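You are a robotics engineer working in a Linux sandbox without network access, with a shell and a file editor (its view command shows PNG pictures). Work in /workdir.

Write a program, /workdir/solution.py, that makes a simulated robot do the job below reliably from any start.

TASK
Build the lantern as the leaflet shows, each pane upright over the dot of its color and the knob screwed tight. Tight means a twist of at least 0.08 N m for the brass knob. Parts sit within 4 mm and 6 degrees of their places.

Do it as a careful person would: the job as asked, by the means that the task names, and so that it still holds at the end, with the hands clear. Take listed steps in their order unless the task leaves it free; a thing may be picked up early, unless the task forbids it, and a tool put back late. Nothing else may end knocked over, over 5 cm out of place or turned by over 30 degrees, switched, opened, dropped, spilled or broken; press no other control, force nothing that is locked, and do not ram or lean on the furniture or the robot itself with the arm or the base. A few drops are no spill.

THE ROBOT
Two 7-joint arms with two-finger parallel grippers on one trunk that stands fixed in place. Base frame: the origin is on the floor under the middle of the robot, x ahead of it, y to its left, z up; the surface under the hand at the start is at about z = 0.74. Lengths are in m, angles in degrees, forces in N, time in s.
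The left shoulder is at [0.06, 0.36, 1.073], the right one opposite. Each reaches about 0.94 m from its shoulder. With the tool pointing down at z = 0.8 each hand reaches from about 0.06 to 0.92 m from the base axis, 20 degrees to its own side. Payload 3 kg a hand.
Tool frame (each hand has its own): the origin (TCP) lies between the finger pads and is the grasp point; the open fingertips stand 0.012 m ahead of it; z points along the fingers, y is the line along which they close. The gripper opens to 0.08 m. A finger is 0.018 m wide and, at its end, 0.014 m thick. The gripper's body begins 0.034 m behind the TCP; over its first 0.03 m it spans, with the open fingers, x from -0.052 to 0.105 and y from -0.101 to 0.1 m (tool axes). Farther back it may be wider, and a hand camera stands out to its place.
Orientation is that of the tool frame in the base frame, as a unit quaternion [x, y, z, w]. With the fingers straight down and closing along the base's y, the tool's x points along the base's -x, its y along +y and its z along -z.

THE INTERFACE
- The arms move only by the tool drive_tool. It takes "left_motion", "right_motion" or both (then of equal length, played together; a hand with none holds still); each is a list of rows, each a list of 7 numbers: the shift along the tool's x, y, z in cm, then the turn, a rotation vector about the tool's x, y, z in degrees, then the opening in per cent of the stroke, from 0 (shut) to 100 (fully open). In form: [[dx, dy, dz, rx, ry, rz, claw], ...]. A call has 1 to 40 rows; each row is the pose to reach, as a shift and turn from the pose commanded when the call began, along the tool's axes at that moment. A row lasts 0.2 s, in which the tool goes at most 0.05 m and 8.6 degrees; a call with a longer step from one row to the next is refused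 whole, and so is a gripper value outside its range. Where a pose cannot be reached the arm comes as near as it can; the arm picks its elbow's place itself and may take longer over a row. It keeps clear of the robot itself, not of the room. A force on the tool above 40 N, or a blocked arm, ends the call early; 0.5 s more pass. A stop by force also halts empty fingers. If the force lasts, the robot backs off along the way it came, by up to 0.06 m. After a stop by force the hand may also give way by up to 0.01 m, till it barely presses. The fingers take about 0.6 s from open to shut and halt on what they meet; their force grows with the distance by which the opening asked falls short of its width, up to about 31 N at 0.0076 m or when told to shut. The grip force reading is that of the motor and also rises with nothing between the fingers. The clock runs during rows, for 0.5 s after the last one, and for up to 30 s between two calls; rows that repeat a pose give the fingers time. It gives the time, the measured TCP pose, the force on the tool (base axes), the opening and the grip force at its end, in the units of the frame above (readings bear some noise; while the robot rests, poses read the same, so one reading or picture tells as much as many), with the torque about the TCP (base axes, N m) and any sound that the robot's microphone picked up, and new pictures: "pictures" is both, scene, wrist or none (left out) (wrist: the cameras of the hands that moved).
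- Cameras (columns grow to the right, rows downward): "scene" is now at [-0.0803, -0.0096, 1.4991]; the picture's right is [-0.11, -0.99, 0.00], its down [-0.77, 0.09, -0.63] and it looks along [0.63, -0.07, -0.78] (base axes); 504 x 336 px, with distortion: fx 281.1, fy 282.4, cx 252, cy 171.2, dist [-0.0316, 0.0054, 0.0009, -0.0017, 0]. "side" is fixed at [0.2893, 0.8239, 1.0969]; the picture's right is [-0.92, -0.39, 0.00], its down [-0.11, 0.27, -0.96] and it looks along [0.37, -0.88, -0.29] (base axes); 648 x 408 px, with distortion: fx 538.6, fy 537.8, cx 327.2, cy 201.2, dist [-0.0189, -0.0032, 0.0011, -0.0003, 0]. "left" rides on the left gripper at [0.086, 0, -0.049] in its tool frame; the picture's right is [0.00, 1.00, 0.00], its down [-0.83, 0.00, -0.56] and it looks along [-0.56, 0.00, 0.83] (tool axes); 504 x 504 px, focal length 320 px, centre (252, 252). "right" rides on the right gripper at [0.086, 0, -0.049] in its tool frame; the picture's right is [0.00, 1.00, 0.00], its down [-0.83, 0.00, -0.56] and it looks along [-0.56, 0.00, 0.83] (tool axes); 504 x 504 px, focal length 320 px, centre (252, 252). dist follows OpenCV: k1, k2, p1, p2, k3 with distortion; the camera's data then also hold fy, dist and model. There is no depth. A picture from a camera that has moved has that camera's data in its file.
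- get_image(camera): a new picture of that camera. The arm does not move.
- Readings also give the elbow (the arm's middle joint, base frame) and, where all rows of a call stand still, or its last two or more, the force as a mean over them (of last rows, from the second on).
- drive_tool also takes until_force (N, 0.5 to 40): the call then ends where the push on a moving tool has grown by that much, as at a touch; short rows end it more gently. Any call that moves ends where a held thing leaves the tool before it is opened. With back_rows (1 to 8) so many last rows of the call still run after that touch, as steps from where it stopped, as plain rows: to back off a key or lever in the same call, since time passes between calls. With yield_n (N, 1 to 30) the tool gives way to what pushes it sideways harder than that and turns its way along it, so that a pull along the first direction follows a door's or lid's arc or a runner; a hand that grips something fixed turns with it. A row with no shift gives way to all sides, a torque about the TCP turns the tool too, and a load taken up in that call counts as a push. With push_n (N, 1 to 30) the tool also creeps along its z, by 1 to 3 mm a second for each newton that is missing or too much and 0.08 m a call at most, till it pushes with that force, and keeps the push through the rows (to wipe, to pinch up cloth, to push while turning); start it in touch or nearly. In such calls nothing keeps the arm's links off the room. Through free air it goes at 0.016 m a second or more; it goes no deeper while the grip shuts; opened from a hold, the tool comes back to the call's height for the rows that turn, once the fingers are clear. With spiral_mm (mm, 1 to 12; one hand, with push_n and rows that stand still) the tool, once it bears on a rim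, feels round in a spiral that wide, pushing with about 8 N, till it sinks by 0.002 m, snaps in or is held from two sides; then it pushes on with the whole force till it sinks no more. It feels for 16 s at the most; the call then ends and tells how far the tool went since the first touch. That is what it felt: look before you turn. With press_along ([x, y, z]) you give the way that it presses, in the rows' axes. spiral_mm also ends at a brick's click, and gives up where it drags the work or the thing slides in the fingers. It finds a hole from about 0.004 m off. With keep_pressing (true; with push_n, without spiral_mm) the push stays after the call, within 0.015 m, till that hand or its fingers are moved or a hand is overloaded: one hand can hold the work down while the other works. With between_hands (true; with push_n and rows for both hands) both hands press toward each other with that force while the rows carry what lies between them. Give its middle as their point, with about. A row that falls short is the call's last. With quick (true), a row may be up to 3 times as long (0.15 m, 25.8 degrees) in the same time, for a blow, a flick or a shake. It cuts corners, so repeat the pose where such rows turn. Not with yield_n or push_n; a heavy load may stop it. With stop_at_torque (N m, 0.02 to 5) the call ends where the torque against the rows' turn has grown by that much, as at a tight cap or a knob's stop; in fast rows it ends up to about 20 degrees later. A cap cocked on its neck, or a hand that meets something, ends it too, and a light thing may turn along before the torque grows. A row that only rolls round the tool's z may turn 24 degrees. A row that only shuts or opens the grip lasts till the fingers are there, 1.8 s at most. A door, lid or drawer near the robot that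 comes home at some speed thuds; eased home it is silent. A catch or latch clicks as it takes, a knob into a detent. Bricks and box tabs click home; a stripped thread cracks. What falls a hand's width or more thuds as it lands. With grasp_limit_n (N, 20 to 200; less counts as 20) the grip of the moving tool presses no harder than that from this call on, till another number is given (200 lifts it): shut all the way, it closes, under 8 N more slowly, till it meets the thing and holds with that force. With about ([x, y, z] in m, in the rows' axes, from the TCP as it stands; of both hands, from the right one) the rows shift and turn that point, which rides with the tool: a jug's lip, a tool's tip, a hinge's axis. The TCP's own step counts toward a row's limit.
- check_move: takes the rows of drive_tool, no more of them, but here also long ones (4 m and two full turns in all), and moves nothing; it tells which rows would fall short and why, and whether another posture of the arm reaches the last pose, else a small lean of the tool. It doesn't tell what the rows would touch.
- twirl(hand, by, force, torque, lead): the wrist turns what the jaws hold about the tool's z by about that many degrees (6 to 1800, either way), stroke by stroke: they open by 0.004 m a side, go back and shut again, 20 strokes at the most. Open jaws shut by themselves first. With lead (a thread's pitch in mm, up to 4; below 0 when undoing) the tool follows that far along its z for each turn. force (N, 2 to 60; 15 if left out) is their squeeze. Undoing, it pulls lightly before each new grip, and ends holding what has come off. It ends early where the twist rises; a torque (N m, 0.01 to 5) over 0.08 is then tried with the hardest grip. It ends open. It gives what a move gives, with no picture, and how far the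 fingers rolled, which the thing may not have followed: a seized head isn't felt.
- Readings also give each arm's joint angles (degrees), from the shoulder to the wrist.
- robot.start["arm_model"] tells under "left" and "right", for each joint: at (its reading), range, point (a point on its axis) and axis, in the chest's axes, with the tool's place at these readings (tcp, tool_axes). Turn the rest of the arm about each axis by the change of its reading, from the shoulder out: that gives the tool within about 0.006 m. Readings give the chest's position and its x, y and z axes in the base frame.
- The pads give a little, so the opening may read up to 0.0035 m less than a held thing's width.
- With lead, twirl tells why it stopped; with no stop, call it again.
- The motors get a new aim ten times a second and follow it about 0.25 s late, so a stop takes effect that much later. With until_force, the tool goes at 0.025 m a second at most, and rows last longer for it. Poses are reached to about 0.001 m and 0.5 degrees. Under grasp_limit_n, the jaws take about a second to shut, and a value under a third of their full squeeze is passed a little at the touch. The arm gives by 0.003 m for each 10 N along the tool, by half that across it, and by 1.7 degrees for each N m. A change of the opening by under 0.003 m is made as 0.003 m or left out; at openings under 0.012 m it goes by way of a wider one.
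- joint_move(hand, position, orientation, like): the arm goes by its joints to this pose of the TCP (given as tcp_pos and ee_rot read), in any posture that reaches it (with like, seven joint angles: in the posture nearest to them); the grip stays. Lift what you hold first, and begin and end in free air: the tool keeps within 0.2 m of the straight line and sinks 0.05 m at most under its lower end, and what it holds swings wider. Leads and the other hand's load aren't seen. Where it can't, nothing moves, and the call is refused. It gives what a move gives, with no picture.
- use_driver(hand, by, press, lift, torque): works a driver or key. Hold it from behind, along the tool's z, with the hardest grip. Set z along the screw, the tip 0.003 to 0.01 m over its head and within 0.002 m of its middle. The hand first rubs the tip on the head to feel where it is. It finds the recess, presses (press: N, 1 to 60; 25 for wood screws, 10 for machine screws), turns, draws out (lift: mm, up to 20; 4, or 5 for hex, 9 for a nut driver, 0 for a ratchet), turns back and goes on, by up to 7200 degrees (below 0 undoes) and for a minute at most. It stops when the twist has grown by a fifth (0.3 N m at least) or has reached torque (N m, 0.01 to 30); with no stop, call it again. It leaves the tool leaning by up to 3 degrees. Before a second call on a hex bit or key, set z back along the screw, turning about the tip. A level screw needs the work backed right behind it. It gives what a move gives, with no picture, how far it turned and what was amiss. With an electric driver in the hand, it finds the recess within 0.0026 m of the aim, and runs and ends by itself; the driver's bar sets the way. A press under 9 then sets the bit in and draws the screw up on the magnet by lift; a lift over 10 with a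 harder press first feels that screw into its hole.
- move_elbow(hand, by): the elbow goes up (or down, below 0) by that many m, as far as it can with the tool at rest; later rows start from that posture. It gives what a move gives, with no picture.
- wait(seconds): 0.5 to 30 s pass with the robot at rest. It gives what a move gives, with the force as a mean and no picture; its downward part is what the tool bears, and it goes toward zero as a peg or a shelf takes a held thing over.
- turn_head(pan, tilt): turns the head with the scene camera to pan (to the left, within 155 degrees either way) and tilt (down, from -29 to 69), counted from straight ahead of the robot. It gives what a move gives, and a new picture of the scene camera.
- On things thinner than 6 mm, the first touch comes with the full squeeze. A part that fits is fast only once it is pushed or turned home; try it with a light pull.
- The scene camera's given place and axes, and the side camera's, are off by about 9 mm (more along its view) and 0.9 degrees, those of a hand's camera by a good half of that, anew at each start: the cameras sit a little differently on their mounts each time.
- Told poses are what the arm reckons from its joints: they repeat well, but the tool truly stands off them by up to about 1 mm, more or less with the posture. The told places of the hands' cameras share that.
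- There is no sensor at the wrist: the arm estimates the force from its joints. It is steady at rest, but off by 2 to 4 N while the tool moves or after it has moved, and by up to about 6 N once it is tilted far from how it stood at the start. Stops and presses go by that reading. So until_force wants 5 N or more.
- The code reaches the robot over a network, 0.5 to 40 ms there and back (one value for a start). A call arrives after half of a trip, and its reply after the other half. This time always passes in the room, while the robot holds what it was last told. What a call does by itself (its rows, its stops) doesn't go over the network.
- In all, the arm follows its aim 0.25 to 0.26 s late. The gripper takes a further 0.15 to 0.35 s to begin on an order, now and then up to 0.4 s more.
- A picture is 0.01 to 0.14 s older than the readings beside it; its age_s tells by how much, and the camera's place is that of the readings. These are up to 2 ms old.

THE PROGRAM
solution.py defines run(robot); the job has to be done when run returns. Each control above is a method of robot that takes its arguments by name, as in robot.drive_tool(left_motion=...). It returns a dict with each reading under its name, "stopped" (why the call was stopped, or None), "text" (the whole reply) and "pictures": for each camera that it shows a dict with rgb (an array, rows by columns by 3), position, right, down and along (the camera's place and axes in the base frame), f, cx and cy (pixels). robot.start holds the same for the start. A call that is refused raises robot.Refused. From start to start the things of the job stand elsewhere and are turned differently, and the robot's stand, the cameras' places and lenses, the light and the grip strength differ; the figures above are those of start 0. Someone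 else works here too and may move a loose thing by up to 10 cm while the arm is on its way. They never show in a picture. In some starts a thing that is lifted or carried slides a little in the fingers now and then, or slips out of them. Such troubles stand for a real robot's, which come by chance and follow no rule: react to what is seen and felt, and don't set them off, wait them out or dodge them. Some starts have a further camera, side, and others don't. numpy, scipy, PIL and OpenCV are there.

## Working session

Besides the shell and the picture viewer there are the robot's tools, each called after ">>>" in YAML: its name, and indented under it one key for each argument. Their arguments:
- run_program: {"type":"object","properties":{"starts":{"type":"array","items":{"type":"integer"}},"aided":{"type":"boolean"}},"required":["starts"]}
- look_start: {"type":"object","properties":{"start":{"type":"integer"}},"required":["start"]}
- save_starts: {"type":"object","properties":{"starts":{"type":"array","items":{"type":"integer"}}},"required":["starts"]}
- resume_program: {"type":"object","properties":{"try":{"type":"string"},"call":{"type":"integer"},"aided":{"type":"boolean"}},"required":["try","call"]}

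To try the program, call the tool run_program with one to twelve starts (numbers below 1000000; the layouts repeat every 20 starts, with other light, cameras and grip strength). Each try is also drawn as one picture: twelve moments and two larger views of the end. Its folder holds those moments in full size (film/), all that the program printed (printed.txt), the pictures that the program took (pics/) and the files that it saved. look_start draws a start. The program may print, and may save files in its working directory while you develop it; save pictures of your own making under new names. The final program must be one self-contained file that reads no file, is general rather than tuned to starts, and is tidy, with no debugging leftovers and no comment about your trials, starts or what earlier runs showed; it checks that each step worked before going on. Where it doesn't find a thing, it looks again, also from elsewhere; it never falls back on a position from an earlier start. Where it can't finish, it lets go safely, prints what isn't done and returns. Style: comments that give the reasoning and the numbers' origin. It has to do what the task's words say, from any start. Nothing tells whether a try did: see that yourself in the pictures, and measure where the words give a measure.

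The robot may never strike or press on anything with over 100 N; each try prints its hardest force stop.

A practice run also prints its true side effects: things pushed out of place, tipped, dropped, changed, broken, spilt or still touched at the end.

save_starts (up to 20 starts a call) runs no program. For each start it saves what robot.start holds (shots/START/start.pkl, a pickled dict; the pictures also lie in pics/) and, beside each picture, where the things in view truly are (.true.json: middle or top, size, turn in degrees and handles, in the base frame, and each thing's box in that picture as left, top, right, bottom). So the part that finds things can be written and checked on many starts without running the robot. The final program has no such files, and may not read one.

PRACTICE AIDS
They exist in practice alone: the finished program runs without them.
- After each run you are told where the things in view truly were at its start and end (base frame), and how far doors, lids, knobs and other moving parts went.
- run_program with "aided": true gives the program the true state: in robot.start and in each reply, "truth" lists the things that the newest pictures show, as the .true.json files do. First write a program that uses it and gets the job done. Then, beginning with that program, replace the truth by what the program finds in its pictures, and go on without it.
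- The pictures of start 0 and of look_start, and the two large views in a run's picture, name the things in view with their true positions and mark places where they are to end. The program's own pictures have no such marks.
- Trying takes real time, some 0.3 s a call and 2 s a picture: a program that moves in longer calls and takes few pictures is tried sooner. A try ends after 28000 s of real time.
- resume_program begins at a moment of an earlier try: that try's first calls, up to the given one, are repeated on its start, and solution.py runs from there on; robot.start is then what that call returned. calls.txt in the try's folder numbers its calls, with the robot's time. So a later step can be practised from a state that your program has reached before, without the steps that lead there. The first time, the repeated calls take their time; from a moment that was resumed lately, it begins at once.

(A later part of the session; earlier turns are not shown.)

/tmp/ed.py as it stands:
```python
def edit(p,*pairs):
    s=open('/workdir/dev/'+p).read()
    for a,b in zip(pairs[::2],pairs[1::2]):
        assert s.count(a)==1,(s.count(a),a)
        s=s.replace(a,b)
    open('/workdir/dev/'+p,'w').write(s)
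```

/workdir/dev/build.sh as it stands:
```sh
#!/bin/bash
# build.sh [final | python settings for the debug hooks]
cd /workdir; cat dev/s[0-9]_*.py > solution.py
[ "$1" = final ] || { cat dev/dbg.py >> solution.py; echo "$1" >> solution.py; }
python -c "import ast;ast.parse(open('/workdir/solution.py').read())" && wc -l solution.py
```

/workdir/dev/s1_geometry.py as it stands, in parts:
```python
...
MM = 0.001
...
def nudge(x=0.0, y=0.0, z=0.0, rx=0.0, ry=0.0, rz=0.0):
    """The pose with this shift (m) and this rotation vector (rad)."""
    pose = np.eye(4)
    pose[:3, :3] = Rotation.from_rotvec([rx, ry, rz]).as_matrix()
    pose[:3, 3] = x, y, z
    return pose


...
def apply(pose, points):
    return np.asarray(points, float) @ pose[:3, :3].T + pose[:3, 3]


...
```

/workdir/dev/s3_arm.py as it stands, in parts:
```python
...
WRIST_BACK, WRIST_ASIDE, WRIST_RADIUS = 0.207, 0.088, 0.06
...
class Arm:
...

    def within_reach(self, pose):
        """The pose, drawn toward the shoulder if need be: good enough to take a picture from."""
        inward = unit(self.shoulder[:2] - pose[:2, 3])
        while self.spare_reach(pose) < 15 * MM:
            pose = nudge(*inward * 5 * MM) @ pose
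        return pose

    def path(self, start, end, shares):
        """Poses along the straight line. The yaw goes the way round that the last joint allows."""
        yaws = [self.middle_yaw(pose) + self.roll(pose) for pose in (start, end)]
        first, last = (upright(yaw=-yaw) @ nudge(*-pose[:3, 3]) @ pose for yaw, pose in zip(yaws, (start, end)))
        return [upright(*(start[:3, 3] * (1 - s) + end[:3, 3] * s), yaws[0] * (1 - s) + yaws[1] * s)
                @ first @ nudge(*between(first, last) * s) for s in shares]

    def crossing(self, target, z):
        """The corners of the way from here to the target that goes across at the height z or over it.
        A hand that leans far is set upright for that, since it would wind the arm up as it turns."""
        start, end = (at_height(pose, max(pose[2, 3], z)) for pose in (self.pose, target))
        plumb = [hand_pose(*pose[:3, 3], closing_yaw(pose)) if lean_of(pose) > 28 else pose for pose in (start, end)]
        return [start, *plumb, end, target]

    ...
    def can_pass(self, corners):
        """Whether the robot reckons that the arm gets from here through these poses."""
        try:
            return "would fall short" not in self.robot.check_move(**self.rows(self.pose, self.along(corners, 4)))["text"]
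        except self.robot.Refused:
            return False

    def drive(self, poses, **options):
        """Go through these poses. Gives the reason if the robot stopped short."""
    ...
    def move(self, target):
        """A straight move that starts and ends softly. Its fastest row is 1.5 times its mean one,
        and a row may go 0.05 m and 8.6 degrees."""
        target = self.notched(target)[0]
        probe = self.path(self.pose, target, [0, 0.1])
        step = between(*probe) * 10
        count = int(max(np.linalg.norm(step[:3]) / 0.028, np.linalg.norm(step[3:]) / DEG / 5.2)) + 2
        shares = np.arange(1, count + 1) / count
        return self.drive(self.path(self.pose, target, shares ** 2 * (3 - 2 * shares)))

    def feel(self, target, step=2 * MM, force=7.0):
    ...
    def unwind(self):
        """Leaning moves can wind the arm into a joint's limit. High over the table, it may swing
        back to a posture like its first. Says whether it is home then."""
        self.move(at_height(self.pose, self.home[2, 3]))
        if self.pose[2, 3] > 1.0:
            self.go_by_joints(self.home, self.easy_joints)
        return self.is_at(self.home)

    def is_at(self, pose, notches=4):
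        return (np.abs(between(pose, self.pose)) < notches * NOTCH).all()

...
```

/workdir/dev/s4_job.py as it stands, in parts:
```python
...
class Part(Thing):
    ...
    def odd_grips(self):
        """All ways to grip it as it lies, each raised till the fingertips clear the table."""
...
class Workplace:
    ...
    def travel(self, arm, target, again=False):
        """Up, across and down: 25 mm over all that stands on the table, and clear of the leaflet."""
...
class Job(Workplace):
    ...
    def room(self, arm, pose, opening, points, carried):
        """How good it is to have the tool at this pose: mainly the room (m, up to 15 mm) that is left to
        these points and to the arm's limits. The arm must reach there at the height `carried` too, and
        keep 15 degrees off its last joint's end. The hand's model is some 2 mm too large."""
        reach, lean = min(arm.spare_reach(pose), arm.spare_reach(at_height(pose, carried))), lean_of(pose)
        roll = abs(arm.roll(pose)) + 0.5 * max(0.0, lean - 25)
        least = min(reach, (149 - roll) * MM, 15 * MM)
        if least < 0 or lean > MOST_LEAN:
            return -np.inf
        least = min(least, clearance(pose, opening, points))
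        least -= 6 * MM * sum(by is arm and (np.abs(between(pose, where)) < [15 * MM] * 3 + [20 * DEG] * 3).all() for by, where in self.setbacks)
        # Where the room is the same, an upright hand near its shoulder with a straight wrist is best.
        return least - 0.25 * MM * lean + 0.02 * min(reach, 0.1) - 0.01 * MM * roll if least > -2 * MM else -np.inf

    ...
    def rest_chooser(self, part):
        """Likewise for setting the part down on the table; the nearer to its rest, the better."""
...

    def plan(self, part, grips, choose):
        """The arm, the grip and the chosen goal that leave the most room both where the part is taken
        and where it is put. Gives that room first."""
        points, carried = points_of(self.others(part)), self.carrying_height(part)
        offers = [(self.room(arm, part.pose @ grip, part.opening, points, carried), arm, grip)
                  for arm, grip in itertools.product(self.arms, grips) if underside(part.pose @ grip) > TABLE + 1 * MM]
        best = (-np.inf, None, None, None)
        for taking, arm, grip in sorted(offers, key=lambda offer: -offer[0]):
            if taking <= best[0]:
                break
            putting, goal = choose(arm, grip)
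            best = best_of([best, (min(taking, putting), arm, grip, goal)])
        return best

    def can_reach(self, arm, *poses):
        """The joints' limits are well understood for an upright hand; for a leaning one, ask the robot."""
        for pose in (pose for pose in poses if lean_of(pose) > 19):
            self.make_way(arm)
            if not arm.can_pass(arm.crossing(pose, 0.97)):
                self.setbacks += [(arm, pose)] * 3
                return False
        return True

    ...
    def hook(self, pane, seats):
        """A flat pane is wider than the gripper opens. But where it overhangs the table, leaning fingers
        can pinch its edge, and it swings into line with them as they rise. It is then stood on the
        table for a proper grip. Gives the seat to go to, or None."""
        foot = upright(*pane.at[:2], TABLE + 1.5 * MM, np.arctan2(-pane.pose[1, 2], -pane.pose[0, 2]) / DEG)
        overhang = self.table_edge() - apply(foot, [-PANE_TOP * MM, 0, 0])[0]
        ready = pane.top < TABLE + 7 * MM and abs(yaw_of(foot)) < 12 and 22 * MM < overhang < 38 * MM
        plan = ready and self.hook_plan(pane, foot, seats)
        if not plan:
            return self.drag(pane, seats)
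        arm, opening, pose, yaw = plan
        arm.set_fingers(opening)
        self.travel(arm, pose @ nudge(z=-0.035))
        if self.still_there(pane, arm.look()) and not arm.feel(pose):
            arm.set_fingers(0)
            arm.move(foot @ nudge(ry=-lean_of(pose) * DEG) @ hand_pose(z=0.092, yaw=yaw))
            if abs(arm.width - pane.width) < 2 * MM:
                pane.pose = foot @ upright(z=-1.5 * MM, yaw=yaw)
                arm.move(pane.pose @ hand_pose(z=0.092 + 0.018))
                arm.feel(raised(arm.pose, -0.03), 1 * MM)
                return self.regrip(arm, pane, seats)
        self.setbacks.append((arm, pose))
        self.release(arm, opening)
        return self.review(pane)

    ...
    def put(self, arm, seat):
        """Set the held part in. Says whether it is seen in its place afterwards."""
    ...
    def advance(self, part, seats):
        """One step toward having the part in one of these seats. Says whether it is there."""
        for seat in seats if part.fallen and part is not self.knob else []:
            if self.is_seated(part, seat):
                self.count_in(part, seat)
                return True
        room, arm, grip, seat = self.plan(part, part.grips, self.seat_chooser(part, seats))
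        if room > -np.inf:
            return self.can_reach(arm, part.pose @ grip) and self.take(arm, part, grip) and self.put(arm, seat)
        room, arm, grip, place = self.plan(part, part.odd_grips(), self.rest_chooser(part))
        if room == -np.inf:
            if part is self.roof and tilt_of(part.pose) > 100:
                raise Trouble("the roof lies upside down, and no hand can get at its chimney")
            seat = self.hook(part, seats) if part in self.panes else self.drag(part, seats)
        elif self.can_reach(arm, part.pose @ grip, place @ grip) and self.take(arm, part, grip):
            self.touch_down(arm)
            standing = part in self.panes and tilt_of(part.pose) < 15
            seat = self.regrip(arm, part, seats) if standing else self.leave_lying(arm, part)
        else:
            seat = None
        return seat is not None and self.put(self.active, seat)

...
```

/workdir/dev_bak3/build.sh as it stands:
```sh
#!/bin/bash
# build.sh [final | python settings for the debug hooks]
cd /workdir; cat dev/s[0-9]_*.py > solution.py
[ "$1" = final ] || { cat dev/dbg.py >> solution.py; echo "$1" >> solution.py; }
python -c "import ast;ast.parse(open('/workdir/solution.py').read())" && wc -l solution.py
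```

```bash
cd /workdir; cat dev/s2_vision.py
```

```text
# ----------------------------------------------------------------------------------------------
# Seeing: a model is laid over a picture and moved till its edges lie on the picture's edges.
# ----------------------------------------------------------------------------------------------

# Each colour is a line in the plane (log red/green, log green/blue), counted from the table's own
# colour, which cancels the light and the white balance: its two ends and its width, as measured on
# the parts from shade to highlight. A pane's line runs from its pale glass to its printed picture.
COLOURS = {
    "table": (0.0, 0.0, 0.005, 0.01, 0.03),
    "dark wood": (0.24, 0.18, 0.32, 0.31, 0.04), "light wood": (0.20, 0.32, 0.30, 0.48, 0.035),
    "copper": (0.38, 0.33, 0.58, 0.55, 0.05), "brass": (0.19, 0.55, 0.33, 1.30, 0.07),
    "white": (0.045, 0.08, 0.07, 0.125, 0.028), "paper": (0.045, 0.06, 0.06, 0.10, 0.025),
    "red": (0.30, 0.08, 0.95, 0.07, 0.06), "yellow": (0.11, 0.33, 0.21, 1.12, 0.045),
    "green": (-0.08, 0.18, -0.54, 0.51, 0.05), "blue": (-0.03, -0.10, -0.34, -0.48, 0.04)}
PANE_COLOURS = ("red", "yellow", "green", "blue")


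def sample(image, uv):
    """The image's values at the pixel places uv (any shape, the last axis column and row)."""
    flat = np.asarray(uv, np.float32).reshape(-1, 2)
    rows = np.pad(flat, ((0, 1024 - len(flat) % 1024), (0, 0))).reshape(-1, 1024, 2)
    values = cv2.remap(image, rows, None, cv2.INTER_LINEAR).reshape(-1, *image.shape[2:])
    return values[:len(flat)].reshape(*uv.shape[:-1], *image.shape[2:])


class Camera:
    """What is learnt about a hand's camera. All its views share it, so a later calibration also
    improves the pictures taken before it."""

    def __init__(self):
        self.mount = np.eye(4)      # the correction of the told pose
        self.grey = None            # the table's place in the colour plane


class View:
    """A picture of a hand's camera, taken with the tool at `tool` and its fingers `width` apart."""

    def __init__(self, picture, camera, tool, width):
        self.told = np.eye(4)
        axes = np.stack([picture["right"], picture["down"], picture["along"]], 1)
        self.told[:3, :3] = Rotation.from_matrix(axes).as_matrix()
        self.told[:3, 3] = picture["position"]
        self.camera = camera
        self.f, self.centre = picture["f"], np.array([picture["cx"], picture["cy"]]) - 0.5
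        self.rgb = np.asarray(picture["rgb"], np.float32)
        self.size = np.array(self.rgb.shape[1::-1])
        self.fingers = Thing("fingers", finger_shape(width), pose=tool)
        self.cache = {}

    @property
    def pose(self):
        return self.told @ self.camera.mount

    def project(self, points):
        local = (points - self.pose[:3, 3]) @ self.pose[:3, :3]
        return local[..., :2] / np.maximum(local[..., 2:], 1e-3) * self.f + self.centre

    def inside(self, uv, margin=4):
        return ((uv > margin) & (uv < self.size - 1 - margin)).all(-1)

    def sees(self, points, things):
        """Which points lie in the picture with no thing and no finger in front of them."""
        seen = self.inside(self.project(points))
        for thing in [self.fingers, *things]:
            index = np.flatnonzero(seen)
            back = inverse(thing.pose)
            start, eye = apply(back, points[index]), apply(back, self.pose[:3, 3])
            for planes in thing.shape.solids:
                # Clip each line of sight to the solid, shrunk so that it does not hide its own skin.
                near = start @ planes[:, :3].T + planes[:, 3] + 0.15 * MM
                far = eye @ planes[:, :3].T + planes[:, 3] + 0.15 * MM
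                cut = near / np.where(near == far, 1e-12, near - far)
                enter = np.where(near > 0, np.where(far > 0, 2.0, cut), 0.0).max(1)
                leave = np.where((near <= 0) & (far > 0), cut, 1.0).min(1)
                seen[index[enter < leave]] = False
        return seen

    def edges_of(self, things, scene):
        """The points, directions and weights of the things' edges that this camera can see."""
        points, directions, weights = [], [], []
        for thing in things:
            edges = thing.shape.edges
            sight = unit(apply(inverse(thing.pose), self.pose[:3, 3]) - edges[:, :3])
            first, second = (sight * edges[:, 6:9]).sum(1) > 0.03, (sight * edges[:, 9:12]).sum(1) > 0.03
            edges = edges[np.where(edges[:, 12] > 0, first | second, first != second)]
            points.append(apply(thing.pose, edges[:, :3]))
            directions.append(edges[:, 3:6] @ thing.pose[:3, :3].T)
            weights.append(edges[:, 13])
        points, directions, weights = np.vstack(points), np.vstack(directions), np.concatenate(weights)
        seen = self.sees(points, {*things, *scene})
        return points[seen], directions[seen], weights[seen]

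    def skin_of(self, thing, scene):
        """The pixels of the thing's skin that this camera can see."""
        skin = thing.shape.skin
        sight = unit(apply(inverse(thing.pose), self.pose[:3, 3]) - skin[:, :3])
        points = apply(thing.pose, skin[(sight * skin[:, 3:]).sum(1) > 0.15, :3])
        return self.project(points[self.sees(points, {thing, *scene})])

    def across(self, points, directions):
        """The edge points' pixels, and the unit vectors across the edges there."""
        uv = self.project(points)
        along = unit(self.project(points + directions * MM) - uv)
        return uv, np.stack([-along[..., 1], along[..., 0]], -1)

    def slopes(self):
        """The colour gradients in units of this picture's own grain. The square root evens out
        the contrast between dark and bright parts."""
        if "slopes" not in self.cache:
            image = cv2.GaussianBlur(np.sqrt(self.rgb + 10), (0, 0), 0.5)
            gx, gy = cv2.Scharr(image, -1, 1, 0), cv2.Scharr(image, -1, 0, 1)
            grain = max(np.median(np.linalg.norm(gx, axis=2)), 1.5)
            self.cache["slopes"] = gx / grain, gy / grain
        return self.cache["slopes"]

    def nearest_edges(self, uv, normals, reach):
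        """For each point, how far across (pixels) the best edge within reach lies, and its strength
        between 0 and 1."""
        steps = np.arange(-reach - 1, reach + 1.01, 0.5)
        line = uv[:, None] + steps[:, None] * normals[:, None]
        along = np.stack([normals[:, 1], -normals[:, 0]], 1)[:, None]
        gx, gy = (sum(sample(g, line + k * along) for k in (-1, 0, 1)) / 3 for g in self.slopes())
        slope = np.linalg.norm(gx * normals[:, None, :1] + gy * normals[:, None, 1:], axis=2)
        before, here, after = slope[:, :-4], slope[:, 2:-2], slope[:, 4:]
        peak = (here >= slope[:, 1:-3]) & (here > slope[:, 3:-1])
        strength = peak * here ** 2 / (here ** 2 + 4.0 ** 2)
        best = np.argmax(strength * here ** 0.25 * np.exp(-0.5 * (steps[2:-2] / reach) ** 2), 1)
        before, here, after, strength = (a[np.arange(len(uv)), best] for a in (before, here, after, strength))
        shift = 0.5 * (before - after) / np.minimum(before - 2 * here + after, -1e-6)
        return steps[2:-2][best] + np.clip(shift, -0.6, 0.6), strength

    def edge_field(self, blur):
        """Per pixel, the edge direction as a double-angle vector whose length saturates at 1."""
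        if blur not in self.cache:
            gx, gy = self.slopes()
            xx, yy, xy = (gx * gx).sum(2), (gy * gy).sum(2), (gx * gy).sum(2)
            field = np.dstack([xx - yy, 2 * xy]) / (xx + yy + 5.0 ** 2)[..., None]
            self.cache[blur] = cv2.GaussianBlur(field, (0, 0), blur)
        return self.cache[blur]

    def tints(self):
        """Each pixel's place in the colour plane."""
        if "tints" not in self.cache:
            self.cache["tints"] = -np.diff(np.log(cv2.GaussianBlur(self.rgb, (0, 0), 0.8) + 8), axis=2)
        return self.cache["tints"]

    def learn_grey(self):
        """In a wide view, the table is the coolest large surface."""
        uv = self.project(np.mgrid[0.25:0.8:0.008, -0.6:0.6:0.008, TABLE:TABLE:1j].reshape(3, -1).T)
        below = sample(cv2.GaussianBlur(self.tints(), (0, 0), 2), uv[self.inside(uv)])
        warmth = below.sum(1)
        self.camera.grey = np.median(below[warmth < np.percentile(warmth, 25) + 0.03], 0)

    def likeness(self, colours, uv):
        """How well the pixels uv match the best of these colours, from 0 to 1."""
        tints, best = sample(self.tints(), uv) - self.camera.grey, 0.0
        for colour in colours:
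            *ends, width = COLOURS[colour]
            offset, span = tints - ends[:2], np.subtract(ends[2:], ends[:2])
            offset = offset - np.clip(offset @ span / (span @ span), 0, 1)[..., None] * span
            best = np.maximum(best, np.exp(-0.5 * (offset ** 2).sum(-1) / width ** 2))
        return best

    def evidence(self, colours, scene, table):
        """For each pixel, the depth of the known thing that it should show, and how far it speaks
        for (0.7) or against (-0.9) a stray thing of these colours in front of that."""
        uv, eye = np.indices(self.size, float).T, self.pose[:3, 3]
        rays = np.dstack([(uv - self.centre) / self.f, np.ones(uv.shape[:2])]) @ self.pose[:3, :3].T
        depth = (TABLE - eye[2]) / np.minimum(rays[..., 2], -0.05)
        on_table = apply(inverse(table.pose), eye + rays * depth[..., None])[..., 0] > 0
        usual = np.where(on_table, self.likeness(["table"], uv), self.likeness(["light wood", "dark wood"], uv))
        for thing in [self.fingers, *scene]:
            outline = self.project(thing.corners)
            box = ((uv >= outline.min(0)) & (uv <= outline.max(0))).all(-1)
            first = depth[box]
            for planes in thing.shape.solids:
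                rate = rays[box] @ (thing.pose[:3, :3] @ planes[:, :3].T)
                cut = -(planes[:, :3] @ apply(inverse(thing.pose), eye) + planes[:, 3]) / np.where(rate == 0, 1e-12, rate)
                enter, leave = np.where(rate < 0, cut, 0).max(1), np.where(rate < 0, np.inf, cut).min(1)
                first = np.where(enter < leave, np.minimum(first, enter), first)
            # The leaflet has pictures of all parts, so any colour is usual there.
            hit = self.likeness(thing.colours, uv[box]) if thing.name != "leaflet" else 1.0
            usual[box], depth[box] = np.where(first < depth[box], hit, usual[box]), first
        return np.dstack([depth, self.likeness(colours, uv) - 0.6 * usual - 0.3]).astype(np.float32)


def move_together(things, change):
    for thing in things:
        thing.pose = change @ thing.pose


def fit(things, views, scene, spread, reaches=(3, 2, 1.5), about=None):
    """Move the things as one body till their edges lie on those in the views (Gauss-Newton with
    robust weights). spread is how far each of the six freedoms of the pose `about` (else the first
    thing's) may be off; 0 holds it. Gives the share of the visible edges found within a pixel."""
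    body = origin = things[0].pose if about is None else about
    spread = np.asarray(spread, float)
    found = 0.0
    for reach in reaches:
        matches = []
        for view in views:
            points, directions, weights = view.edges_of(things, scene)
            if len(points) >= 5:
                uv, normals = view.across(points, directions)
                offset, strength = view.nearest_edges(uv, normals, reach)
                matches.append((view, apply(inverse(body), points), normals, uv + offset[:, None] * normals, strength, weights))
        if not matches:
            return 0.0
        strength, weights = (np.concatenate([match[k] for match in matches]) for k in (4, 5))
        for _ in range(4):
            rows, misses = [], []
            for view, local, normals, target, _, _ in matches:
                to_camera = inverse(view.pose) @ body
                seen = apply(to_camera, local)
                misses.append(((target - view.project(apply(body, local))) * normals).sum(1))
                slope = np.c_[normals, -(normals * seen[:, :2]).sum(1) / seen[:, 2]] * view.f / seen[:, 2:]
                slope = slope @ to_camera[:3, :3]
                rows.append(np.hstack([slope, np.cross(local, slope)]))
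            rows, miss = np.vstack(rows) * spread, np.concatenate(misses)
            weight = weights * strength / (1 + (miss / (0.3 * reach)) ** 2) ** 2
            gone = between(origin, body) / np.where(spread > 0, spread, np.inf)
            step = np.linalg.solve(rows.T * weight @ rows + np.eye(6), rows.T @ (weight * miss) - gone)
            moved = body @ nudge(*step * spread)
            move_together(things, moved @ inverse(body))
            body = moved
        found = float(np.average((np.abs(miss) < 1.0) & (strength > 0.3), weights=weights))
    return found


def search(things, views, scene, changes, blur, about=None, caution=0.0):
    """Try all these changes (rows of six, in the axes of `about`) and keep the one under which the
    things' edges meet the most edges in the views. A change to the end of a range loses the share
    `caution` of its score."""
    origin = things[0].pose if about is None else about
    changes = np.asarray(changes, float)
    turns = origin[:3, :3] @ Rotation.from_rotvec(changes[:, 3:]).as_matrix()
    places = apply(origin, changes[:, :3])
    total = np.zeros(len(changes))
    for view in views:
        points, directions, weights = view.edges_of(things, scene)
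        if len(points) < 10:
            continue
        keep = np.searchsorted(np.cumsum(weights), (np.arange(160) + 0.5) / 160 * weights.sum())
        local, heading = apply(inverse(origin), points[keep]), directions[keep] @ origin[:3, :3]
        uv, normals = view.across(local @ turns.transpose(0, 2, 1) + places[:, None], heading @ turns.transpose(0, 2, 1))
        field = sample(view.edge_field(blur), uv)
        nx, ny = normals[..., 0], normals[..., 1]
        total += (field[..., 0] * (nx * nx - ny * ny) + field[..., 1] * 2 * nx * ny).mean(1) * weights.sum()
    if total.max() > 0:
        total *= 1 - caution * np.linalg.norm(changes / (np.abs(changes).max(0) + 1e-9), axis=1)
        move_together(things, origin @ nudge(*changes[np.argmax(total)]) @ inverse(origin))


def agreement(thing, views, scene):
    """How much of the thing's edges the views show, less how much they fail to. Unlike a share, this
    favours the pose that explains the most."""
    total = 0.0
    for view in views:
        points, directions, weights = view.edges_of([thing], scene)
        offset, strength = view.nearest_edges(*view.across(points, directions), 1.5)
        total += weights @ (strength * (np.abs(offset) < 1.2) - 0.4)
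    return total


def grid(**ranges):
    """All changes with each named freedom (x, y, z, rx, ry, rz) within (half range, step)."""
    axes = [np.arange(-round(ranges[k][0] / ranges[k][1]), round(ranges[k][0] / ranges[k][1]) + 1) * ranges[k][1]
            if k in ranges else [0.0] for k in ("x", "y", "z", "rx", "ry", "rz")]
    return np.array(list(itertools.product(*axes)))


def colour_share(things, views, scene, colours=None):
    """The share of the things' visible skin that has their colour (or these colours)."""
    matches = [view.likeness(colours or thing.colours, view.skin_of(thing, scene)) > 0.25
               for view in views for thing in things]
    matches = np.concatenate(matches)
    return float(matches.mean()) if len(matches) >= 3 else 0.0


ON_TABLE = np.array([5 * MM, 5 * MM, 0, 0, 0, 5 * DEG])

# A plan of all the table that the arms reach, and a good way beyond.
CELL = 4 * MM
PLAN = np.moveaxis(np.indices((240, 400)), 0, -1) * CELL + [0.10, -0.80]


def colour_plan(views, colours, height):
    """How well each cell of the plan, taken at this height over the table, shows these colours."""
    size = PLAN.shape[:2]
    points = np.dstack([PLAN, np.full(size, TABLE + height)])
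    total, views_here = np.zeros(size), np.full(size, 0.3)
    for view in views:
        seen = view.sees(points.reshape(-1, 3), []).reshape(size)
        total[seen] += view.likeness(colours, view.project(points[seen]))
        views_here += seen
    return (total / views_here).astype(np.float32)


def footprints(things):
    """The plan with 1 wherever one of these things stands."""
    plan = np.zeros(PLAN.shape[:2], np.float32)
    for thing in things:
        outline = np.round((thing.corners[:, :2] - PLAN[0, 0]) / CELL).astype(np.int32)
        cv2.fillConvexPoly(plan, cv2.convexHull(outline[:, ::-1].copy()), 1)
    return plan


def mean_under(plan, points, yaw):
    """For each cell, the plan's mean under these points, set down there and turned by yaw."""
    index = np.round(apply(upright(yaw=yaw), points)[:, :2] / CELL).astype(int)
    half = np.abs(index).max()
    kernel = np.zeros((2 * half + 1,) * 2, np.float32)
    np.add.at(kernel, tuple((index + half).T), 1 / len(points))
    return cv2.filter2D(plan, -1, kernel, borderType=cv2.BORDER_CONSTANT)


def likely_places(things, views, scene, yaws, count=6):
    """Poses for things[0].level at which the things' bodies fill up with their colours, and the
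    table round them does not. Each layer of 20 mm is looked up at its own height."""
    skin = apply(inverse(things[0].level), np.vstack([apply(t.pose, t.shape.skin[:, :3]) for t in things]))
    layers = (skin[:, 2] // 0.02).clip(0)
    colours = {colour for thing in things for colour in thing.colours}
    plans = {layer: colour_plan(views, colours, skin[layers == layer, 2].mean()) for layer in np.unique(layers)}
    around = np.mgrid[-0.2:0.2:CELL, -0.2:0.2:CELL, 0:1].reshape(3, -1).T
    walls = ConvexHull(skin[:, :2]).equations
    ring = around[np.abs((around[:, :2] @ walls[:, :2].T + walls[:, 2]).max(1) - 15 * MM) < 6 * MM]
    scores = np.array([sum(mean_under(plan, skin[layers == layer], yaw) * np.mean(layers == layer) for layer, plan in plans.items())
                       - mean_under(plans[min(plans)], ring, yaw) for yaw in yaws])
    scores *= 1 - footprints(scene)     # no two things stand in the same spot
    best = scores.max()
    for _ in range(count):
        k, i, j = np.unravel_index(np.argmax(scores), scores.shape)
        if scores[k, i, j] < max(0.1, 0.4 * best):
            return
        yield upright(*PLAN[i, j], TABLE, yaws[k])
        scores[max(0, k - 1):k + 2, max(0, i - 4):i + 5, max(0, j - 4):j + 5] = 0


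def locate(things, views, scene, yaws, height=0.0):
    """Look for the things, as one body, anywhere on the table and turned by any of these yaws, and
    leave them at the best place. height is how far the cameras may be off along their view. Gives
    the quality: the share of edges found times the share of skin of the right colour."""
    others = [thing for thing in scene if thing not in things]
    origin, start = things[0].level, [thing.pose for thing in things]
    turn = (10 * DEG, 2.5 * DEG) if len(yaws) > 1 else (0, 1)
    best, best_poses = 0.0, start
    for place in list(likely_places(things, views, others, yaws)):
        for thing, pose in zip(things, start):
            thing.pose = place @ inverse(origin) @ pose
        search(things, views, others, grid(x=(15 * MM, 3 * MM), y=(15 * MM, 3 * MM), rz=turn), 1.8, things[0].level)
        spread = ON_TABLE * [1, 1, 0, 0, 0, len(yaws) > 1] + [0, 0, height, 0, 0, 0]
        quality = fit(things, views, others, spread, (4, 3, 2, 1.5), things[0].level)
        quality *= colour_share(things, views, [*others, *things])
        if quality > best:
            best, best_poses = quality, [thing.pose for thing in things]
    for thing, pose in zip(things, best_poses):
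        thing.pose = pose
    return best


def locate_leaflet(leaflet, views, scene, behind):
    """The wall may have the paper's colour too, so look for the board's foot, at an x over `behind`:
    a strip of paper 420 mm long, with bare table before it and beyond both its ends."""
    paper, yaws = colour_plan(views, leaflet.colours, 5 * MM), range(-30, 31, 3)
    strip = np.mgrid[0.004:0.03:CELL, -0.208:0.209:CELL, 0:1].reshape(3, -1).T
    end = strip[np.abs(strip[:, 1]) < 15 * MM]
    ends = np.vstack([end + [0, 0.235, 0], end - [0, 0.235, 0]])
    scores = np.array([mean_under(paper, strip, yaw) - mean_under(paper, strip * [-1, 1, 1], yaw)
                       - mean_under(paper, ends, yaw) for yaw in yaws])
    k, i, j = np.unravel_index(np.argmax(scores * (PLAN[..., 0] > behind)), scores.shape)
    leaflet.pose = upright(*PLAN[i, j], TABLE, yaws[k])
    search([leaflet], views, scene, grid(x=(6 * MM, 3 * MM), y=(36 * MM, 3 * MM), rz=(3 * DEG, 1 * DEG)), 1.8)
    return fit([leaflet], views, scene, ON_TABLE, (4, 3, 2))


def locate_table(table, views, before):
    """The table's near edge, at an x under `before`: its colour lies beyond that line, not short of it."""
    top, yaws = colour_plan(views, ["table"], 0), range(-12, 13, 2)
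    strip = np.mgrid[0.004:0.04:CELL, -0.4:0.4:CELL, 0:1].reshape(3, -1).T
    middle = PLAN.shape[1] // 2
    scores = np.array([(mean_under(top, strip, yaw) - mean_under(top, strip * [-1, 1, 1], yaw))[:, middle] for yaw in yaws])
    k, i = np.unravel_index(np.argmax(scores * (PLAN[:, middle, 0] < before)), scores.shape)
    table.pose = upright(*PLAN[i, middle], TABLE, yaws[k])
    return fit([table], views, [], [3 * MM, 0, 0, 0, 0, DEG], (4, 2))


ASKEW = np.repeat([3 * MM, 4 * DEG], 3)
TILTS = grid(rx=(12 * DEG, DEG), ry=(12 * DEG, DEG))
CUBE = Rotation.create_group("O")


def locate_fallen(part, views, scene, table, around, radius, guesses=()):
    """Look for a part that may lie in any attitude, within `radius` of a point, and leave it at
    the best pose. Thousands of poses climb at random toward where the pictures show stray pixels
    of its colour; the best of them, and the guesses, are then fitted to the edges. Gives the quality."""
    random = np.random.default_rng(0)
    others = [thing for thing in scene if thing is not part]
    maps = [view.evidence(part.colours, others, table) for view in views]
    corners = part.shape.corners - part.shape.middle
    shifts = grid(**dict.fromkeys("xyz", (4.5 * MM, 1.5 * MM)))
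    body = random.permutation(np.vstack([part.shape.skin[:, :3], part.shape.edges[::8, :3]]))[:80] - part.shape.middle

    def support(points):
        total = -1.0 * (points[..., 2] < TABLE - 2 * MM)
        for view, known in zip(views, maps):
            depth, speaks = np.moveaxis(sample(known, view.project(points)), -1, 0)
            total += speaks * (apply(inverse(view.pose), points)[..., 2] < depth + 3 * MM) / len(views)
        return total

    def score(turns, places):
        return support(0.94 * body @ turns.as_matrix().transpose(0, 2, 1) + places[:, None]).mean(1)

    def climb(turns, places, strides, turning, share):
        """Each round keeps the better steps and this share of the poses. Gives the best pose first."""
        best, size = score(turns, places), np.linalg.norm(corners, axis=1).max()
        for stride in strides:
            steps = random.normal(size=(len(best), 6)) * stride * random.integers(2, size=(len(best), 6))
            new_turns, new_places = Rotation.from_rotvec(steps[:, 3:] * turning) * turns, places + steps[:, :3] * size
            tried = score(new_turns, new_places)
            better = (tried > best)[:, None]
            best = np.maximum(best, tried)
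            keep = np.argsort(-best)[:round(share * len(best))]
            turns = Rotation.from_quat(np.where(better, new_turns.as_quat(), turns.as_quat())[keep])
            places, best = np.where(better, new_places, places)[keep], best[keep]
        return [nudge(*place, *turn) @ nudge(*-part.shape.middle) for place, turn in zip(places, turns.as_rotvec())]

    def rate(pose):
        part.pose = pose
        fit([part], views, others, ASKEW, (4, 3), part.middle)
        search([part], views, others, shifts, 0.8, part.middle, caution=0.05)      # it may have caught a parallel edge
        edges = fit([part], views, others, ASKEW, (2, 1.5), part.middle)
        trust = np.clip(0.6 + support(apply(part.middle, 0.94 * body)).mean(), 0, 1)
        trust *= part.corners[:, 2].min() > TABLE - 8 * MM and not any(other.contains(part.middle[:3, 3]) for other in others)
        return trust * (edges + max(0.0, agreement(part, views, others))), trust * edges, part.pose

    # Start with some point of the body on a promising spot; half of the poses lie flat on the table.
    count = 3000
    spots = around + random.uniform(-radius, radius, (200000, 3))
    spots[:, 2] = TABLE + np.abs(spots[:, 2] - TABLE) * random.uniform(0, 1, len(spots)) ** (radius > 0.1)
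    spots = spots[np.argsort(-support(spots) + random.uniform(0, 0.2, len(spots)))[:count]]
    flat = Rotation.from_rotvec(random.uniform(0, 2 * np.pi, (count // 2, 1)) * UP) * CUBE[random.integers(24, size=count // 2)]
    turns = Rotation.concatenate([flat, Rotation.from_quat(random.normal(size=(count // 2, 4)))])
    places = spots - turns.apply(random.choice(body, count))
    places[:count // 2, 2] = TABLE - (corners @ flat.as_matrix()[:, 2].T).min(0)
    best = best_of(map(rate, [*guesses, *climb(turns, places, np.geomspace(0.3, 0.02, 70), True, 0.965)[:60:5]]))

    # An outline is much the same end for end, so try the winner turned over in all ways too, and
    # also with its most upright axis made plumb, since most things come to rest on a face.
    turn, places = best[2][:3, :3], np.tile(apply(best[2], part.shape.middle), (48, 1))
    axis = max([*turn.T, *-turn.T], key=lambda axis: axis[2])
    turns = Rotation.from_matrix(turn) * CUBE
    turns = Rotation.concatenate([turns, Rotation.align_vectors([UP], [axis])[0] * turns])
    poses = climb(turns, places, np.geomspace(0.2, 0.02, 40), False, 1.0)
    best = best_of([best, *map(rate, poses if part.is_round else poses[:16])])

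    # A long part may have matched at one end only: swing it about each.
    for end in (0, 2 * part.shape.middle[2]):
        part.pose = best[2]
        search([part], views, others, TILTS, 1.2, part.pose @ nudge(z=end))
        best = best_of([best, rate(part.pose)])
    _, quality, part.pose = best
    return quality


def calibrate(base, views, scene):
    """Find how this hand's camera truly sits, from views of the base: only the right mount makes
    the base stand level on the table, at one and the same place, in all of them. Gives the
    largest disagreement that is left (m)."""
    top, sightings = nudge(z=BASE_TOP * MM), []
    for view in views:
        copy = Thing(base.name, base.shape, base.colours, base.pose)
        search([copy], [view], scene, grid(x=(0.024, 0.003), y=(0.024, 0.003), z=(0.018, 0.006)), 2.5)
        if fit([copy], [view], scene, np.repeat([0.01, 1.5 * DEG], 3), (5, 3, 2, 1.5), copy.pose @ top) < 0.6:
            return np.inf
        sightings.append(inverse(view.pose) @ copy.pose @ top)

    def misfit(x):
        stands = upright(x[0], x[1], TABLE, x[2]) @ top
        # The arm is off by about 0.7 mm; a picture tells a tilt to 0.35 and a turn to 0.12 degrees.
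        rows = [between(stands, view.told @ nudge(*x[3:]) @ seen) / np.r_[[0.7 * MM] * 3, np.array([0.35, 0.35, 0.12]) * DEG]
                for view, seen in zip(views, sightings)]
        return np.concatenate(rows + [x[3:] / np.repeat([8 * MM, 0.6 * DEG], 3)])

    x = least_squares(misfit, [*base.at[:2], yaw_of(base.pose), 0, 0, 0, 0, 0, 0], x_scale="jac").x
    left = np.abs(misfit(x)[:-6].reshape(-1, 6)[:, :3]).max() * 0.7 * MM
    views[0].camera.mount, base.pose = nudge(*x[3:]), upright(x[0], x[1], TABLE, x[2])
    return left
```

```bash
cd /workdir; rm -rf dev_bak4; cp -r dev dev_bak4; cat dev/ed.py; cat dev/dbg.py; cat /tmp/off.py; ls runs | tail -5; ls runs/056* | head -30
```

```text
def edit(p,*pairs):
    s=open('/workdir/dev/'+p).read()
    for a,b in zip(pairs[::2],pairs[1::2]):
        assert s.count(a)==1,(s.count(a),a)
        s=s.replace(a,b)
    open('/workdir/dev/'+p,'w').write(s)


# ---- development only: log and record
import pickle as _pk, traceback as _tb
_LOG=[]; _REC=[]; _JOB=[None]; _T=[0.0]; _EV=[]; _QUIET=[]; _TOOK=[0.0]
def _log(*a): _LOG.append('%6.1f #%d '%(_T[0],len(_REC)-1)+' '.join(str(x) for x in a))
def _ev(*a): _log('EVENT',*a); _EV.append('#%d '%(len(_REC)-1)+' '.join(str(x) for x in a))
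def _f(v,n=1): return '['+' '.join('%.*f'%(n,x) for x in v)+']'
def _six(b): return _f(b[:3]*1000)+_f(b[3:]/DEG,2)
def _wrap(owner,name,after,before=None):
    if not (name in owner if isinstance(owner,dict) else hasattr(owner,name)): return
    fn=owner[name] if isinstance(owner,dict) else getattr(owner,name)
    def w(*a,**k):
        pre=before(*a,**k) if before else None
        r=fn(*a,**k); after(r,pre,*a,**k); return r
    if isinstance(owner,dict): owner[name]=w
    else: setattr(owner,name,w)
def _snap():
    j=_JOB[0]
    if _REC and j: _REC[-1]['scene']=[(t.name,t.pose.copy()) for t in j.scene]; _REC[-1]['mount']=[a.camera.mount for a in j.arms if a.name==_REC[-1]['h']][0]
def _note(r,pre,arm,reply):
    _T[0]=reply['t']; arm.reply=reply
    snd=[l for l in reply['text'].split('\n') if 'sound' in l.lower() or 'heard' in l.lower()]
    if snd: _log('SOUND',snd)
    if 'fingers rolled' in reply: _log(' twirl',reply['fingers rolled'],reply['strokes'],reply['stopped'],_f(arm.pose[:3,3]*1000))
_note1=Arm.note
def _note2(arm,reply):
    try: return _note1(arm,reply)
    except Slipped:
        _T[0]=reply['t']; _log(reply['stopped'],reply[arm.name+'_gripper_force']); _ev('DROP',arm.held.name,'%.1fs'%(_T[0]-_TOOK[0]),_f(arm.pose[:3,3],3),'w',arm.width,'told' if reply['stopped'] else 'untold'); raise
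    finally: _note(None,None,arm,reply)
Arm.note=_note2
def _look(v,pre,arm):
    _REC.append(dict(h=arm.name,told=v.told,tool=arm.pose,f=v.f,jpg=cv2.imencode('.png',v.rgb[...,::-1].astype(np.uint8))[1],width=arm.width,grey=arm.camera.grey,mount=arm.camera.mount,
        before=[(t.name,t.pose.copy()) for t in _JOB[0].scene],held=arm.held and arm.held.name,t=_T[0]))
    _REC[-1]['open']=True
def _predrive(arm,*a,**k):
    if _REC and _REC[-1].pop('open',False): _snap()
_wrap(Arm,'look',_look,_predrive)
def _drive(r,pre,arm,poses,**k):
    e=between(poses[-1],arm.pose)
    if r or np.abs(e[:3]).max()>.0035 or k: _log(' ',arm.name,'feel' if k else 'MOVE',(r or '').split('; the comm')[0].replace('the force on the tool changed by as much as was asked','touch')[:150],'err',_six(e),'F',arm.reply[arm.name+'_contact_force'],'w',arm.width,
        ('%s z %.1f'%(arm.held.name,(arm.held.at[2]-_JOB[0].base.at[2])*1000)) if arm.held else '')
    if r and not k and 'left the tool' not in r: _ev('STOP',r[:120])
_wrap(Arm,'drive',_drive,_predrive)
_wrap(Arm,'aim_here',lambda r,p,arm:np.abs(between(p,arm.pose)/[1,1,1,5,5,5]).max()>.0008 and _ev('aim_here moved',_six(between(p,arm.pose))),lambda arm:(_predrive(arm),arm.pose)[1])
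_wrap(Arm,'set_fingers',lambda r,p,arm,o:(_log('  fingers',o,arm.width,arm.reply[arm.name+'_gripper_force']),_TOOK.__setitem__(0,_T[0])) if o==0 else None)
_wrap(globals(),'fit',lambda r,p,th,*a,**k:_log('    fit',th[0].name,len(th),'%.2f'%r,_six(between(p,th[0].pose))) if not _QUIET else None,lambda th,*a,**k:th[0].pose)
_wrap(globals(),'locate',lambda r,p,th,*a,**k:(_QUIET.pop(),_log('  locate',th[0].name,'%.2f'%r,_f(th[0].at,3),'%.0f'%yaw_of(th[0].pose))),lambda *a,**k:_QUIET.append(1))
_wrap(globals(),'calibrate',lambda r,p,b,v,s:(_QUIET.pop(),_log('calibrate %.1f'%(r*1000),[_f(a.offset*1000,2) for a in _JOB[0].arms],_six(between(np.eye(4),v[0].camera.mount)))),lambda *a,**k:_QUIET.append(1))
_wrap(Job,'track',lambda r,p,j,g,v:_log('   track',g[0].name,r,'colour %.2f'%colour_share(g,v,j.scene),_six(between(p,g[0].pose))),lambda j,g,v:g[0].pose)
_wrap(Job,'find_again',lambda r,p,j,g:_ev('moved',p[0].name,'%.0f'%(np.linalg.norm(p[0].at-p[1])*1000)),lambda j,g:(g[0],g[0].at.copy()))
def _lies(t): return '%s at %s tilt %.0f'%(t.name,_f(t.middle[:3,3],3),tilt_of(t.pose))
_wrap(globals(),'locate_fallen',lambda r,p,t,*a,**k:(_QUIET.pop(),_log('  locate_fallen %.2f'%r,_lies(t))),lambda *a,**k:_QUIET.append(1))
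_wrap(Job,'find_fallen',lambda r,p,j,t,*a:(_ev('FOUND',_lies(t)),_dump('f%d'%(len(_REC)-1),True)))
_wrap(Job,'touch_down',lambda r,p,j,arm:_ev('set',p.name[:4],'tilt %.0f'%tilt_of(p.pose)),lambda j,arm:arm.held)
_wrap(Job,'regrip',lambda r,p,j,arm,t,s:_ev('regrip',r is not None and _f(arm.hold[:3,3]*1000)))
_wrap(Arm,'unwind',lambda r,p,arm:_ev('unwind',r,p),lambda arm:arm.joints)
_wrap(Job,'drag',lambda r,p,j,t,s:(_log('DRAGGED',_lies(t),'%.0f'%(np.arctan2(t.pose[1,2],t.pose[0,2])/DEG)),_EV.append('d')))
_wrap(Job,'tip_back',lambda r,p,j,t:_EV.append('tipped'))
_wrap(Job,'hook',lambda r,p,j,t,s:r is not None and _ev('hooked'))
_wrap(Job,'hook_plan',lambda r,p,j,t,foot,s:_log('  hook_plan',_f(foot[:2,3],3),r and (r[0].name,'%.0f'%lean_of(r[2]),r[3])))
_wrap(Job,'can_reach',lambda r,p,j,arm,*poses:r or _log('  CANNOT REACH',arm.name,[(_f(q[:3,3],3),'%.0f'%lean_of(q)) for q in poses]))
_wrap(Job,'table_edge',lambda r,p,j:p and _log('edge %.4f'%r),lambda j:j.table is None)
_wrap(Job,'is_seated',lambda r,p,j,t,seat:_log('   seated',r,_six(between(j.base.pose@seat,t.pose))) if not t.fallen or r else None)
_wrap(Job,'review',lambda r,p,j,t:_log(' review',_lies(t)))
_wrap(Job,'turn_post',lambda r,p,*a:_log('   turn_post',r))
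_wrap(Job,'take',lambda r,p,j,arm,part,grip:(_log(' took',r,_six(between(np.eye(4),grip@arm.hold)) if r else ''),r or _EV.append('notook')),lambda j,arm,part,grip:_log('TAKE',part.name,arm.name,'roll %.0f'%arm.roll(part.pose@grip),'lean %.0f/%.0f'%(lean_of(part.pose@grip),lean_of(grip)),'grip',_f(grip[:3,3]*1000),_f(part.at,3)))
def _hold(r,p,j,arm,v):
    d=between(np.eye(4),arm.hold@inverse(p)); _log('   hold %.2f'%r,_six(d),'w',arm.width)
    if np.linalg.norm(d[:3])>.0022 or np.linalg.norm(d[3:])>2.5*DEG or r<.5: _ev('slide',arm.held.name,'%.2f'%r,_f(d[[0,2]]*1000),'%.1f'%(d[4]/DEG))
_wrap(Job,'check_hold',_hold,lambda j,arm,v:arm.hold)
_wrap(Job,'goal_of',lambda r,p,j,part,seat,view=None:_log('   part off goal',_six(between(r,part.pose))) if view else None)
_wrap(Job,'put',lambda r,p,j,arm,seat:(_log if r else _ev)(' PUT',p.name,r),lambda j,arm,seat:arm.held)
_wrap(Job,'lower',lambda r,p,j,arm,goal:(_ev if abs(r)>.002 else _log)('LOWER',p,'short %.1f'%(r*1000)),lambda j,arm,goal:arm.held.name)
_wrap(Job,'__init__',lambda r,p,j,robot:_JOB.__setitem__(0,j))
class _Count:
    def __init__(s,r): s.r=r; s.n=_STATE['n'] if _STATE else 0
    def __getattr__(s,k):
        f=getattr(s.r,k)
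        if k in ('start','Refused'): return f
        def g(*a,**kw):
            s.n+=1; return f(*a,**kw)
        return g
def _things(j): return [j.base,j.leaflet,j.cup,j.light,j.frame,j.roof,j.knob,*j.posts,*j.panes,j.post_group[0],j.pane_group[0]]
def _dump(tag,quiet=False):
    j=_JOB[0]; T=_things(j); ix=lambda L:[T.index(t) for t in L]
    d=dict(n=j.robot.n,things=[{k:v for k,v in vars(t).items() if k in('name','colours','pose','seat','fallen')} for t in T],scene=ix(j.scene),groups=[ix(g) for g in j.groups],dots=j.dots,table=j.table and j.table.pose,
        active=j.active and j.active.name,arms=[dict(claw=a.claw,held=a.held and T.index(a.held),hold=a.hold,offset=a.offset,pairs=a.pairs,mount=a.camera.mount,grey=a.camera.grey) for a in j.arms])
    _pk.dump(d,open('state_%s.pkl'%tag,'wb')); (_log if quiet else _ev)('state',tag,'call',j.robot.n)
def _restore(j):
    d=_STATE; T=_things(j)
    for t,v in zip(T,d['things']): vars(t).update(v)
    j.scene=[T[i] for i in d['scene']]; j.dots=d['dots']
    if d.get('table') is not None: j.table=Thing('table',table_shape(),pose=d['table'])
    while len(j.groups)<len(d['groups']): j.groups.append([])
    for g,v in zip(j.groups,d['groups']): g[:]=[T[i] for i in v]
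    for a,v in zip(j.arms,d['arms']):
        a.claw,a.hold,a.offset,a.pairs,a.camera.mount,a.camera.grey=v['claw'],v['hold'],v['offset'],v['pairs'],v['mount'],v['grey']; a.held=None if v['held'] is None else T[v['held']]
        if a.name==d['active']: j.active=a
        a.note(j.robot.start)
_DROPS={}; _P=dict(p=0.0,salt=0,only=None,t=(1.4,5.2)); _RNG=[None]
_drive1=Arm.drive
def _inject(arm,poses,**k):
    p=arm.held
    if p is not None and p not in _DROPS:
        u,t=_RNG[0].uniform(),_RNG[0].uniform(*_P['t']); _DROPS[p]=t if u<_P['p'] and (not _P['only'] or any(n in p.name for n in _P['only'])) else None
    if p is not None and _DROPS[p] and not k:
        n=int((_DROPS[p]-(_T[0]-_TOOK[0]))/0.2)-1
        if n<len(poses):
            n=max(n,0); t=_DROPS[p]; _DROPS[p]=None; rows=arm.rows(arm.pose,poses[:n+4])
            for r in list(rows.values())[0][n:]: r[6]=(p.width+5*MM)/.08*100
            arm.held=None; _predrive(arm); arm.note(arm.robot.drive_tool(**rows)); arm.set_fingers(0); arm.held=p; p.pose=arm.pose@arm.hold
            _ev('INJECT',p.name,'%.1f'%t,_f(arm.pose[:3,3],2)); raise Slipped
    return _drive1(arm,poses,**k)
Arm.drive=_inject
_STATE=None
_LAB=None
_run=run
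def run(robot):
    robot=_Count(robot); _RNG[0]=np.random.default_rng(int(robot.start['pictures']['left']['rgb'].sum() if 'left' in robot.start['pictures'] else 0)+_P['salt'])
    try: (_LAB or _run)(robot)
    except Exception: print(_tb.format_exc()[-700:])
    print('; '.join(_EV)[:1500])
    _snap(); open('log.txt','w').write('\n'.join(_LOG)+'\n'); _pk.dump(_REC,open('rec.pkl','wb'))
import pickle,glob,sys
src=''.join(open(f).read() for f in sorted(glob.glob('/workdir/dev/s[0-9]_*.py')))+open('/workdir/dev/dbg.py').read(); exec(src)
class R:
    start=pickle.load(open('/workdir/shots/0/start.pkl','rb')); Refused=Exception
def load(p):
    global _STATE
    _STATE=pickle.load(open(p,'rb')); j=Job(R()); _restore(j); return j
056_start11
056_start13
056_start16
056_start17
056_start19
runs/056_start11:
calls.txt
film
film.png
log.txt
pics
printed.txt
rec.pkl
solution.py
state_f55.pkl

runs/056_start13:
calls.txt
film
film.png
log.txt
pics
printed.txt
rec.pkl
solution.py
state_f36.pkl

runs/056_start16:
calls.txt
film
film.png
log.txt
pics
printed.txt
rec.pkl
```

```bash
cd /workdir/dev; cat > /tmp/e.py <<'EOF'
import sys; sys.path.insert(0,'/workdir/dev')
from ed import edit
edit('s3_arm.py',
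'''        return self.drive(self.path(self.pose, target, shares ** 2 * (3 - 2 * shares)))
''',
'''        stopped = self.drive(self.path(self.pose, target, shares ** 2 * (3 - 2 * shares)))
        # A slip that the opening has already shown is told once more, and ends the next move.
        return self.move(target) if "left the tool" in (stopped or "") else stopped
''',
'''    def within_reach(self, pose):
''',
'''    def spare_side(self, pose):
        """Reaching across, the line from shoulder to wrist must stay 0.19 m off the trunk's axis."""
        start, out = self.shoulder[:2], (apply(pose, [0, 0, -WRIST_BACK]) - self.shoulder)[:2]
        return np.linalg.norm(start + out * np.clip(-start @ out / (out @ out), 0, 1)) - 0.19

    def within_reach(self, pose):
''')
edit('s4_job.py',
'least = min(reach, (149 - roll) * MM, 15 * MM)','least = min(reach, arm.spare_side(pose), (149 - roll) * MM, 15 * MM)',
'''    def plan(self, part, grips, choose):
        """The arm, the grip and the chosen goal that leave the most room both where the part is taken
        and where it is put. Gives that room first."""''',
'''    def plan(self, part, grips, choose, combine=min):
        """The arm, the grip and the chosen goal that leave the most room both where the part is taken
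        and where it is put. Gives that room first; at either end it is 17 mm at best."""''',
'if taking <= best[0]:','if taking == -np.inf or combine([taking, 17 * MM]) <= best[0]:',
'(min(taking, putting), arm, grip, goal)','(combine([taking, putting]), arm, grip, goal)',
'self.plan(part, part.odd_grips(), self.rest_chooser(part))','self.plan(part, part.odd_grips(), self.rest_chooser(part), sum)',
'''        self.travel(arm, pose @ nudge(z=-0.035))
        if self.still_there''',
'''        self.travel(arm, pose @ nudge(z=-0.035))
        if not arm.is_at(pose @ nudge(z=-0.035)):
            self.setbacks += [(arm, pose)] * 3
            return None
        if self.still_there''',
'''            if not arm.can_pass(arm.crossing(pose, 0.97)):
                self.setbacks += [(arm, pose)] * 3
                return False
''',
'''            while not arm.can_pass(arm.crossing(pose, 0.97)):
                if arm.held or arm.is_at(arm.home) or not arm.unwind():
                    self.setbacks += [(arm, pose)] * 3
                    return False
''')
EOF
python /tmp/e.py; cd /workdir; dev/build.sh "_P.update(p=0.3,only=['post','pane'],t=(0.8,4.5),salt=7)"
```

```text
2015 solution.py
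```

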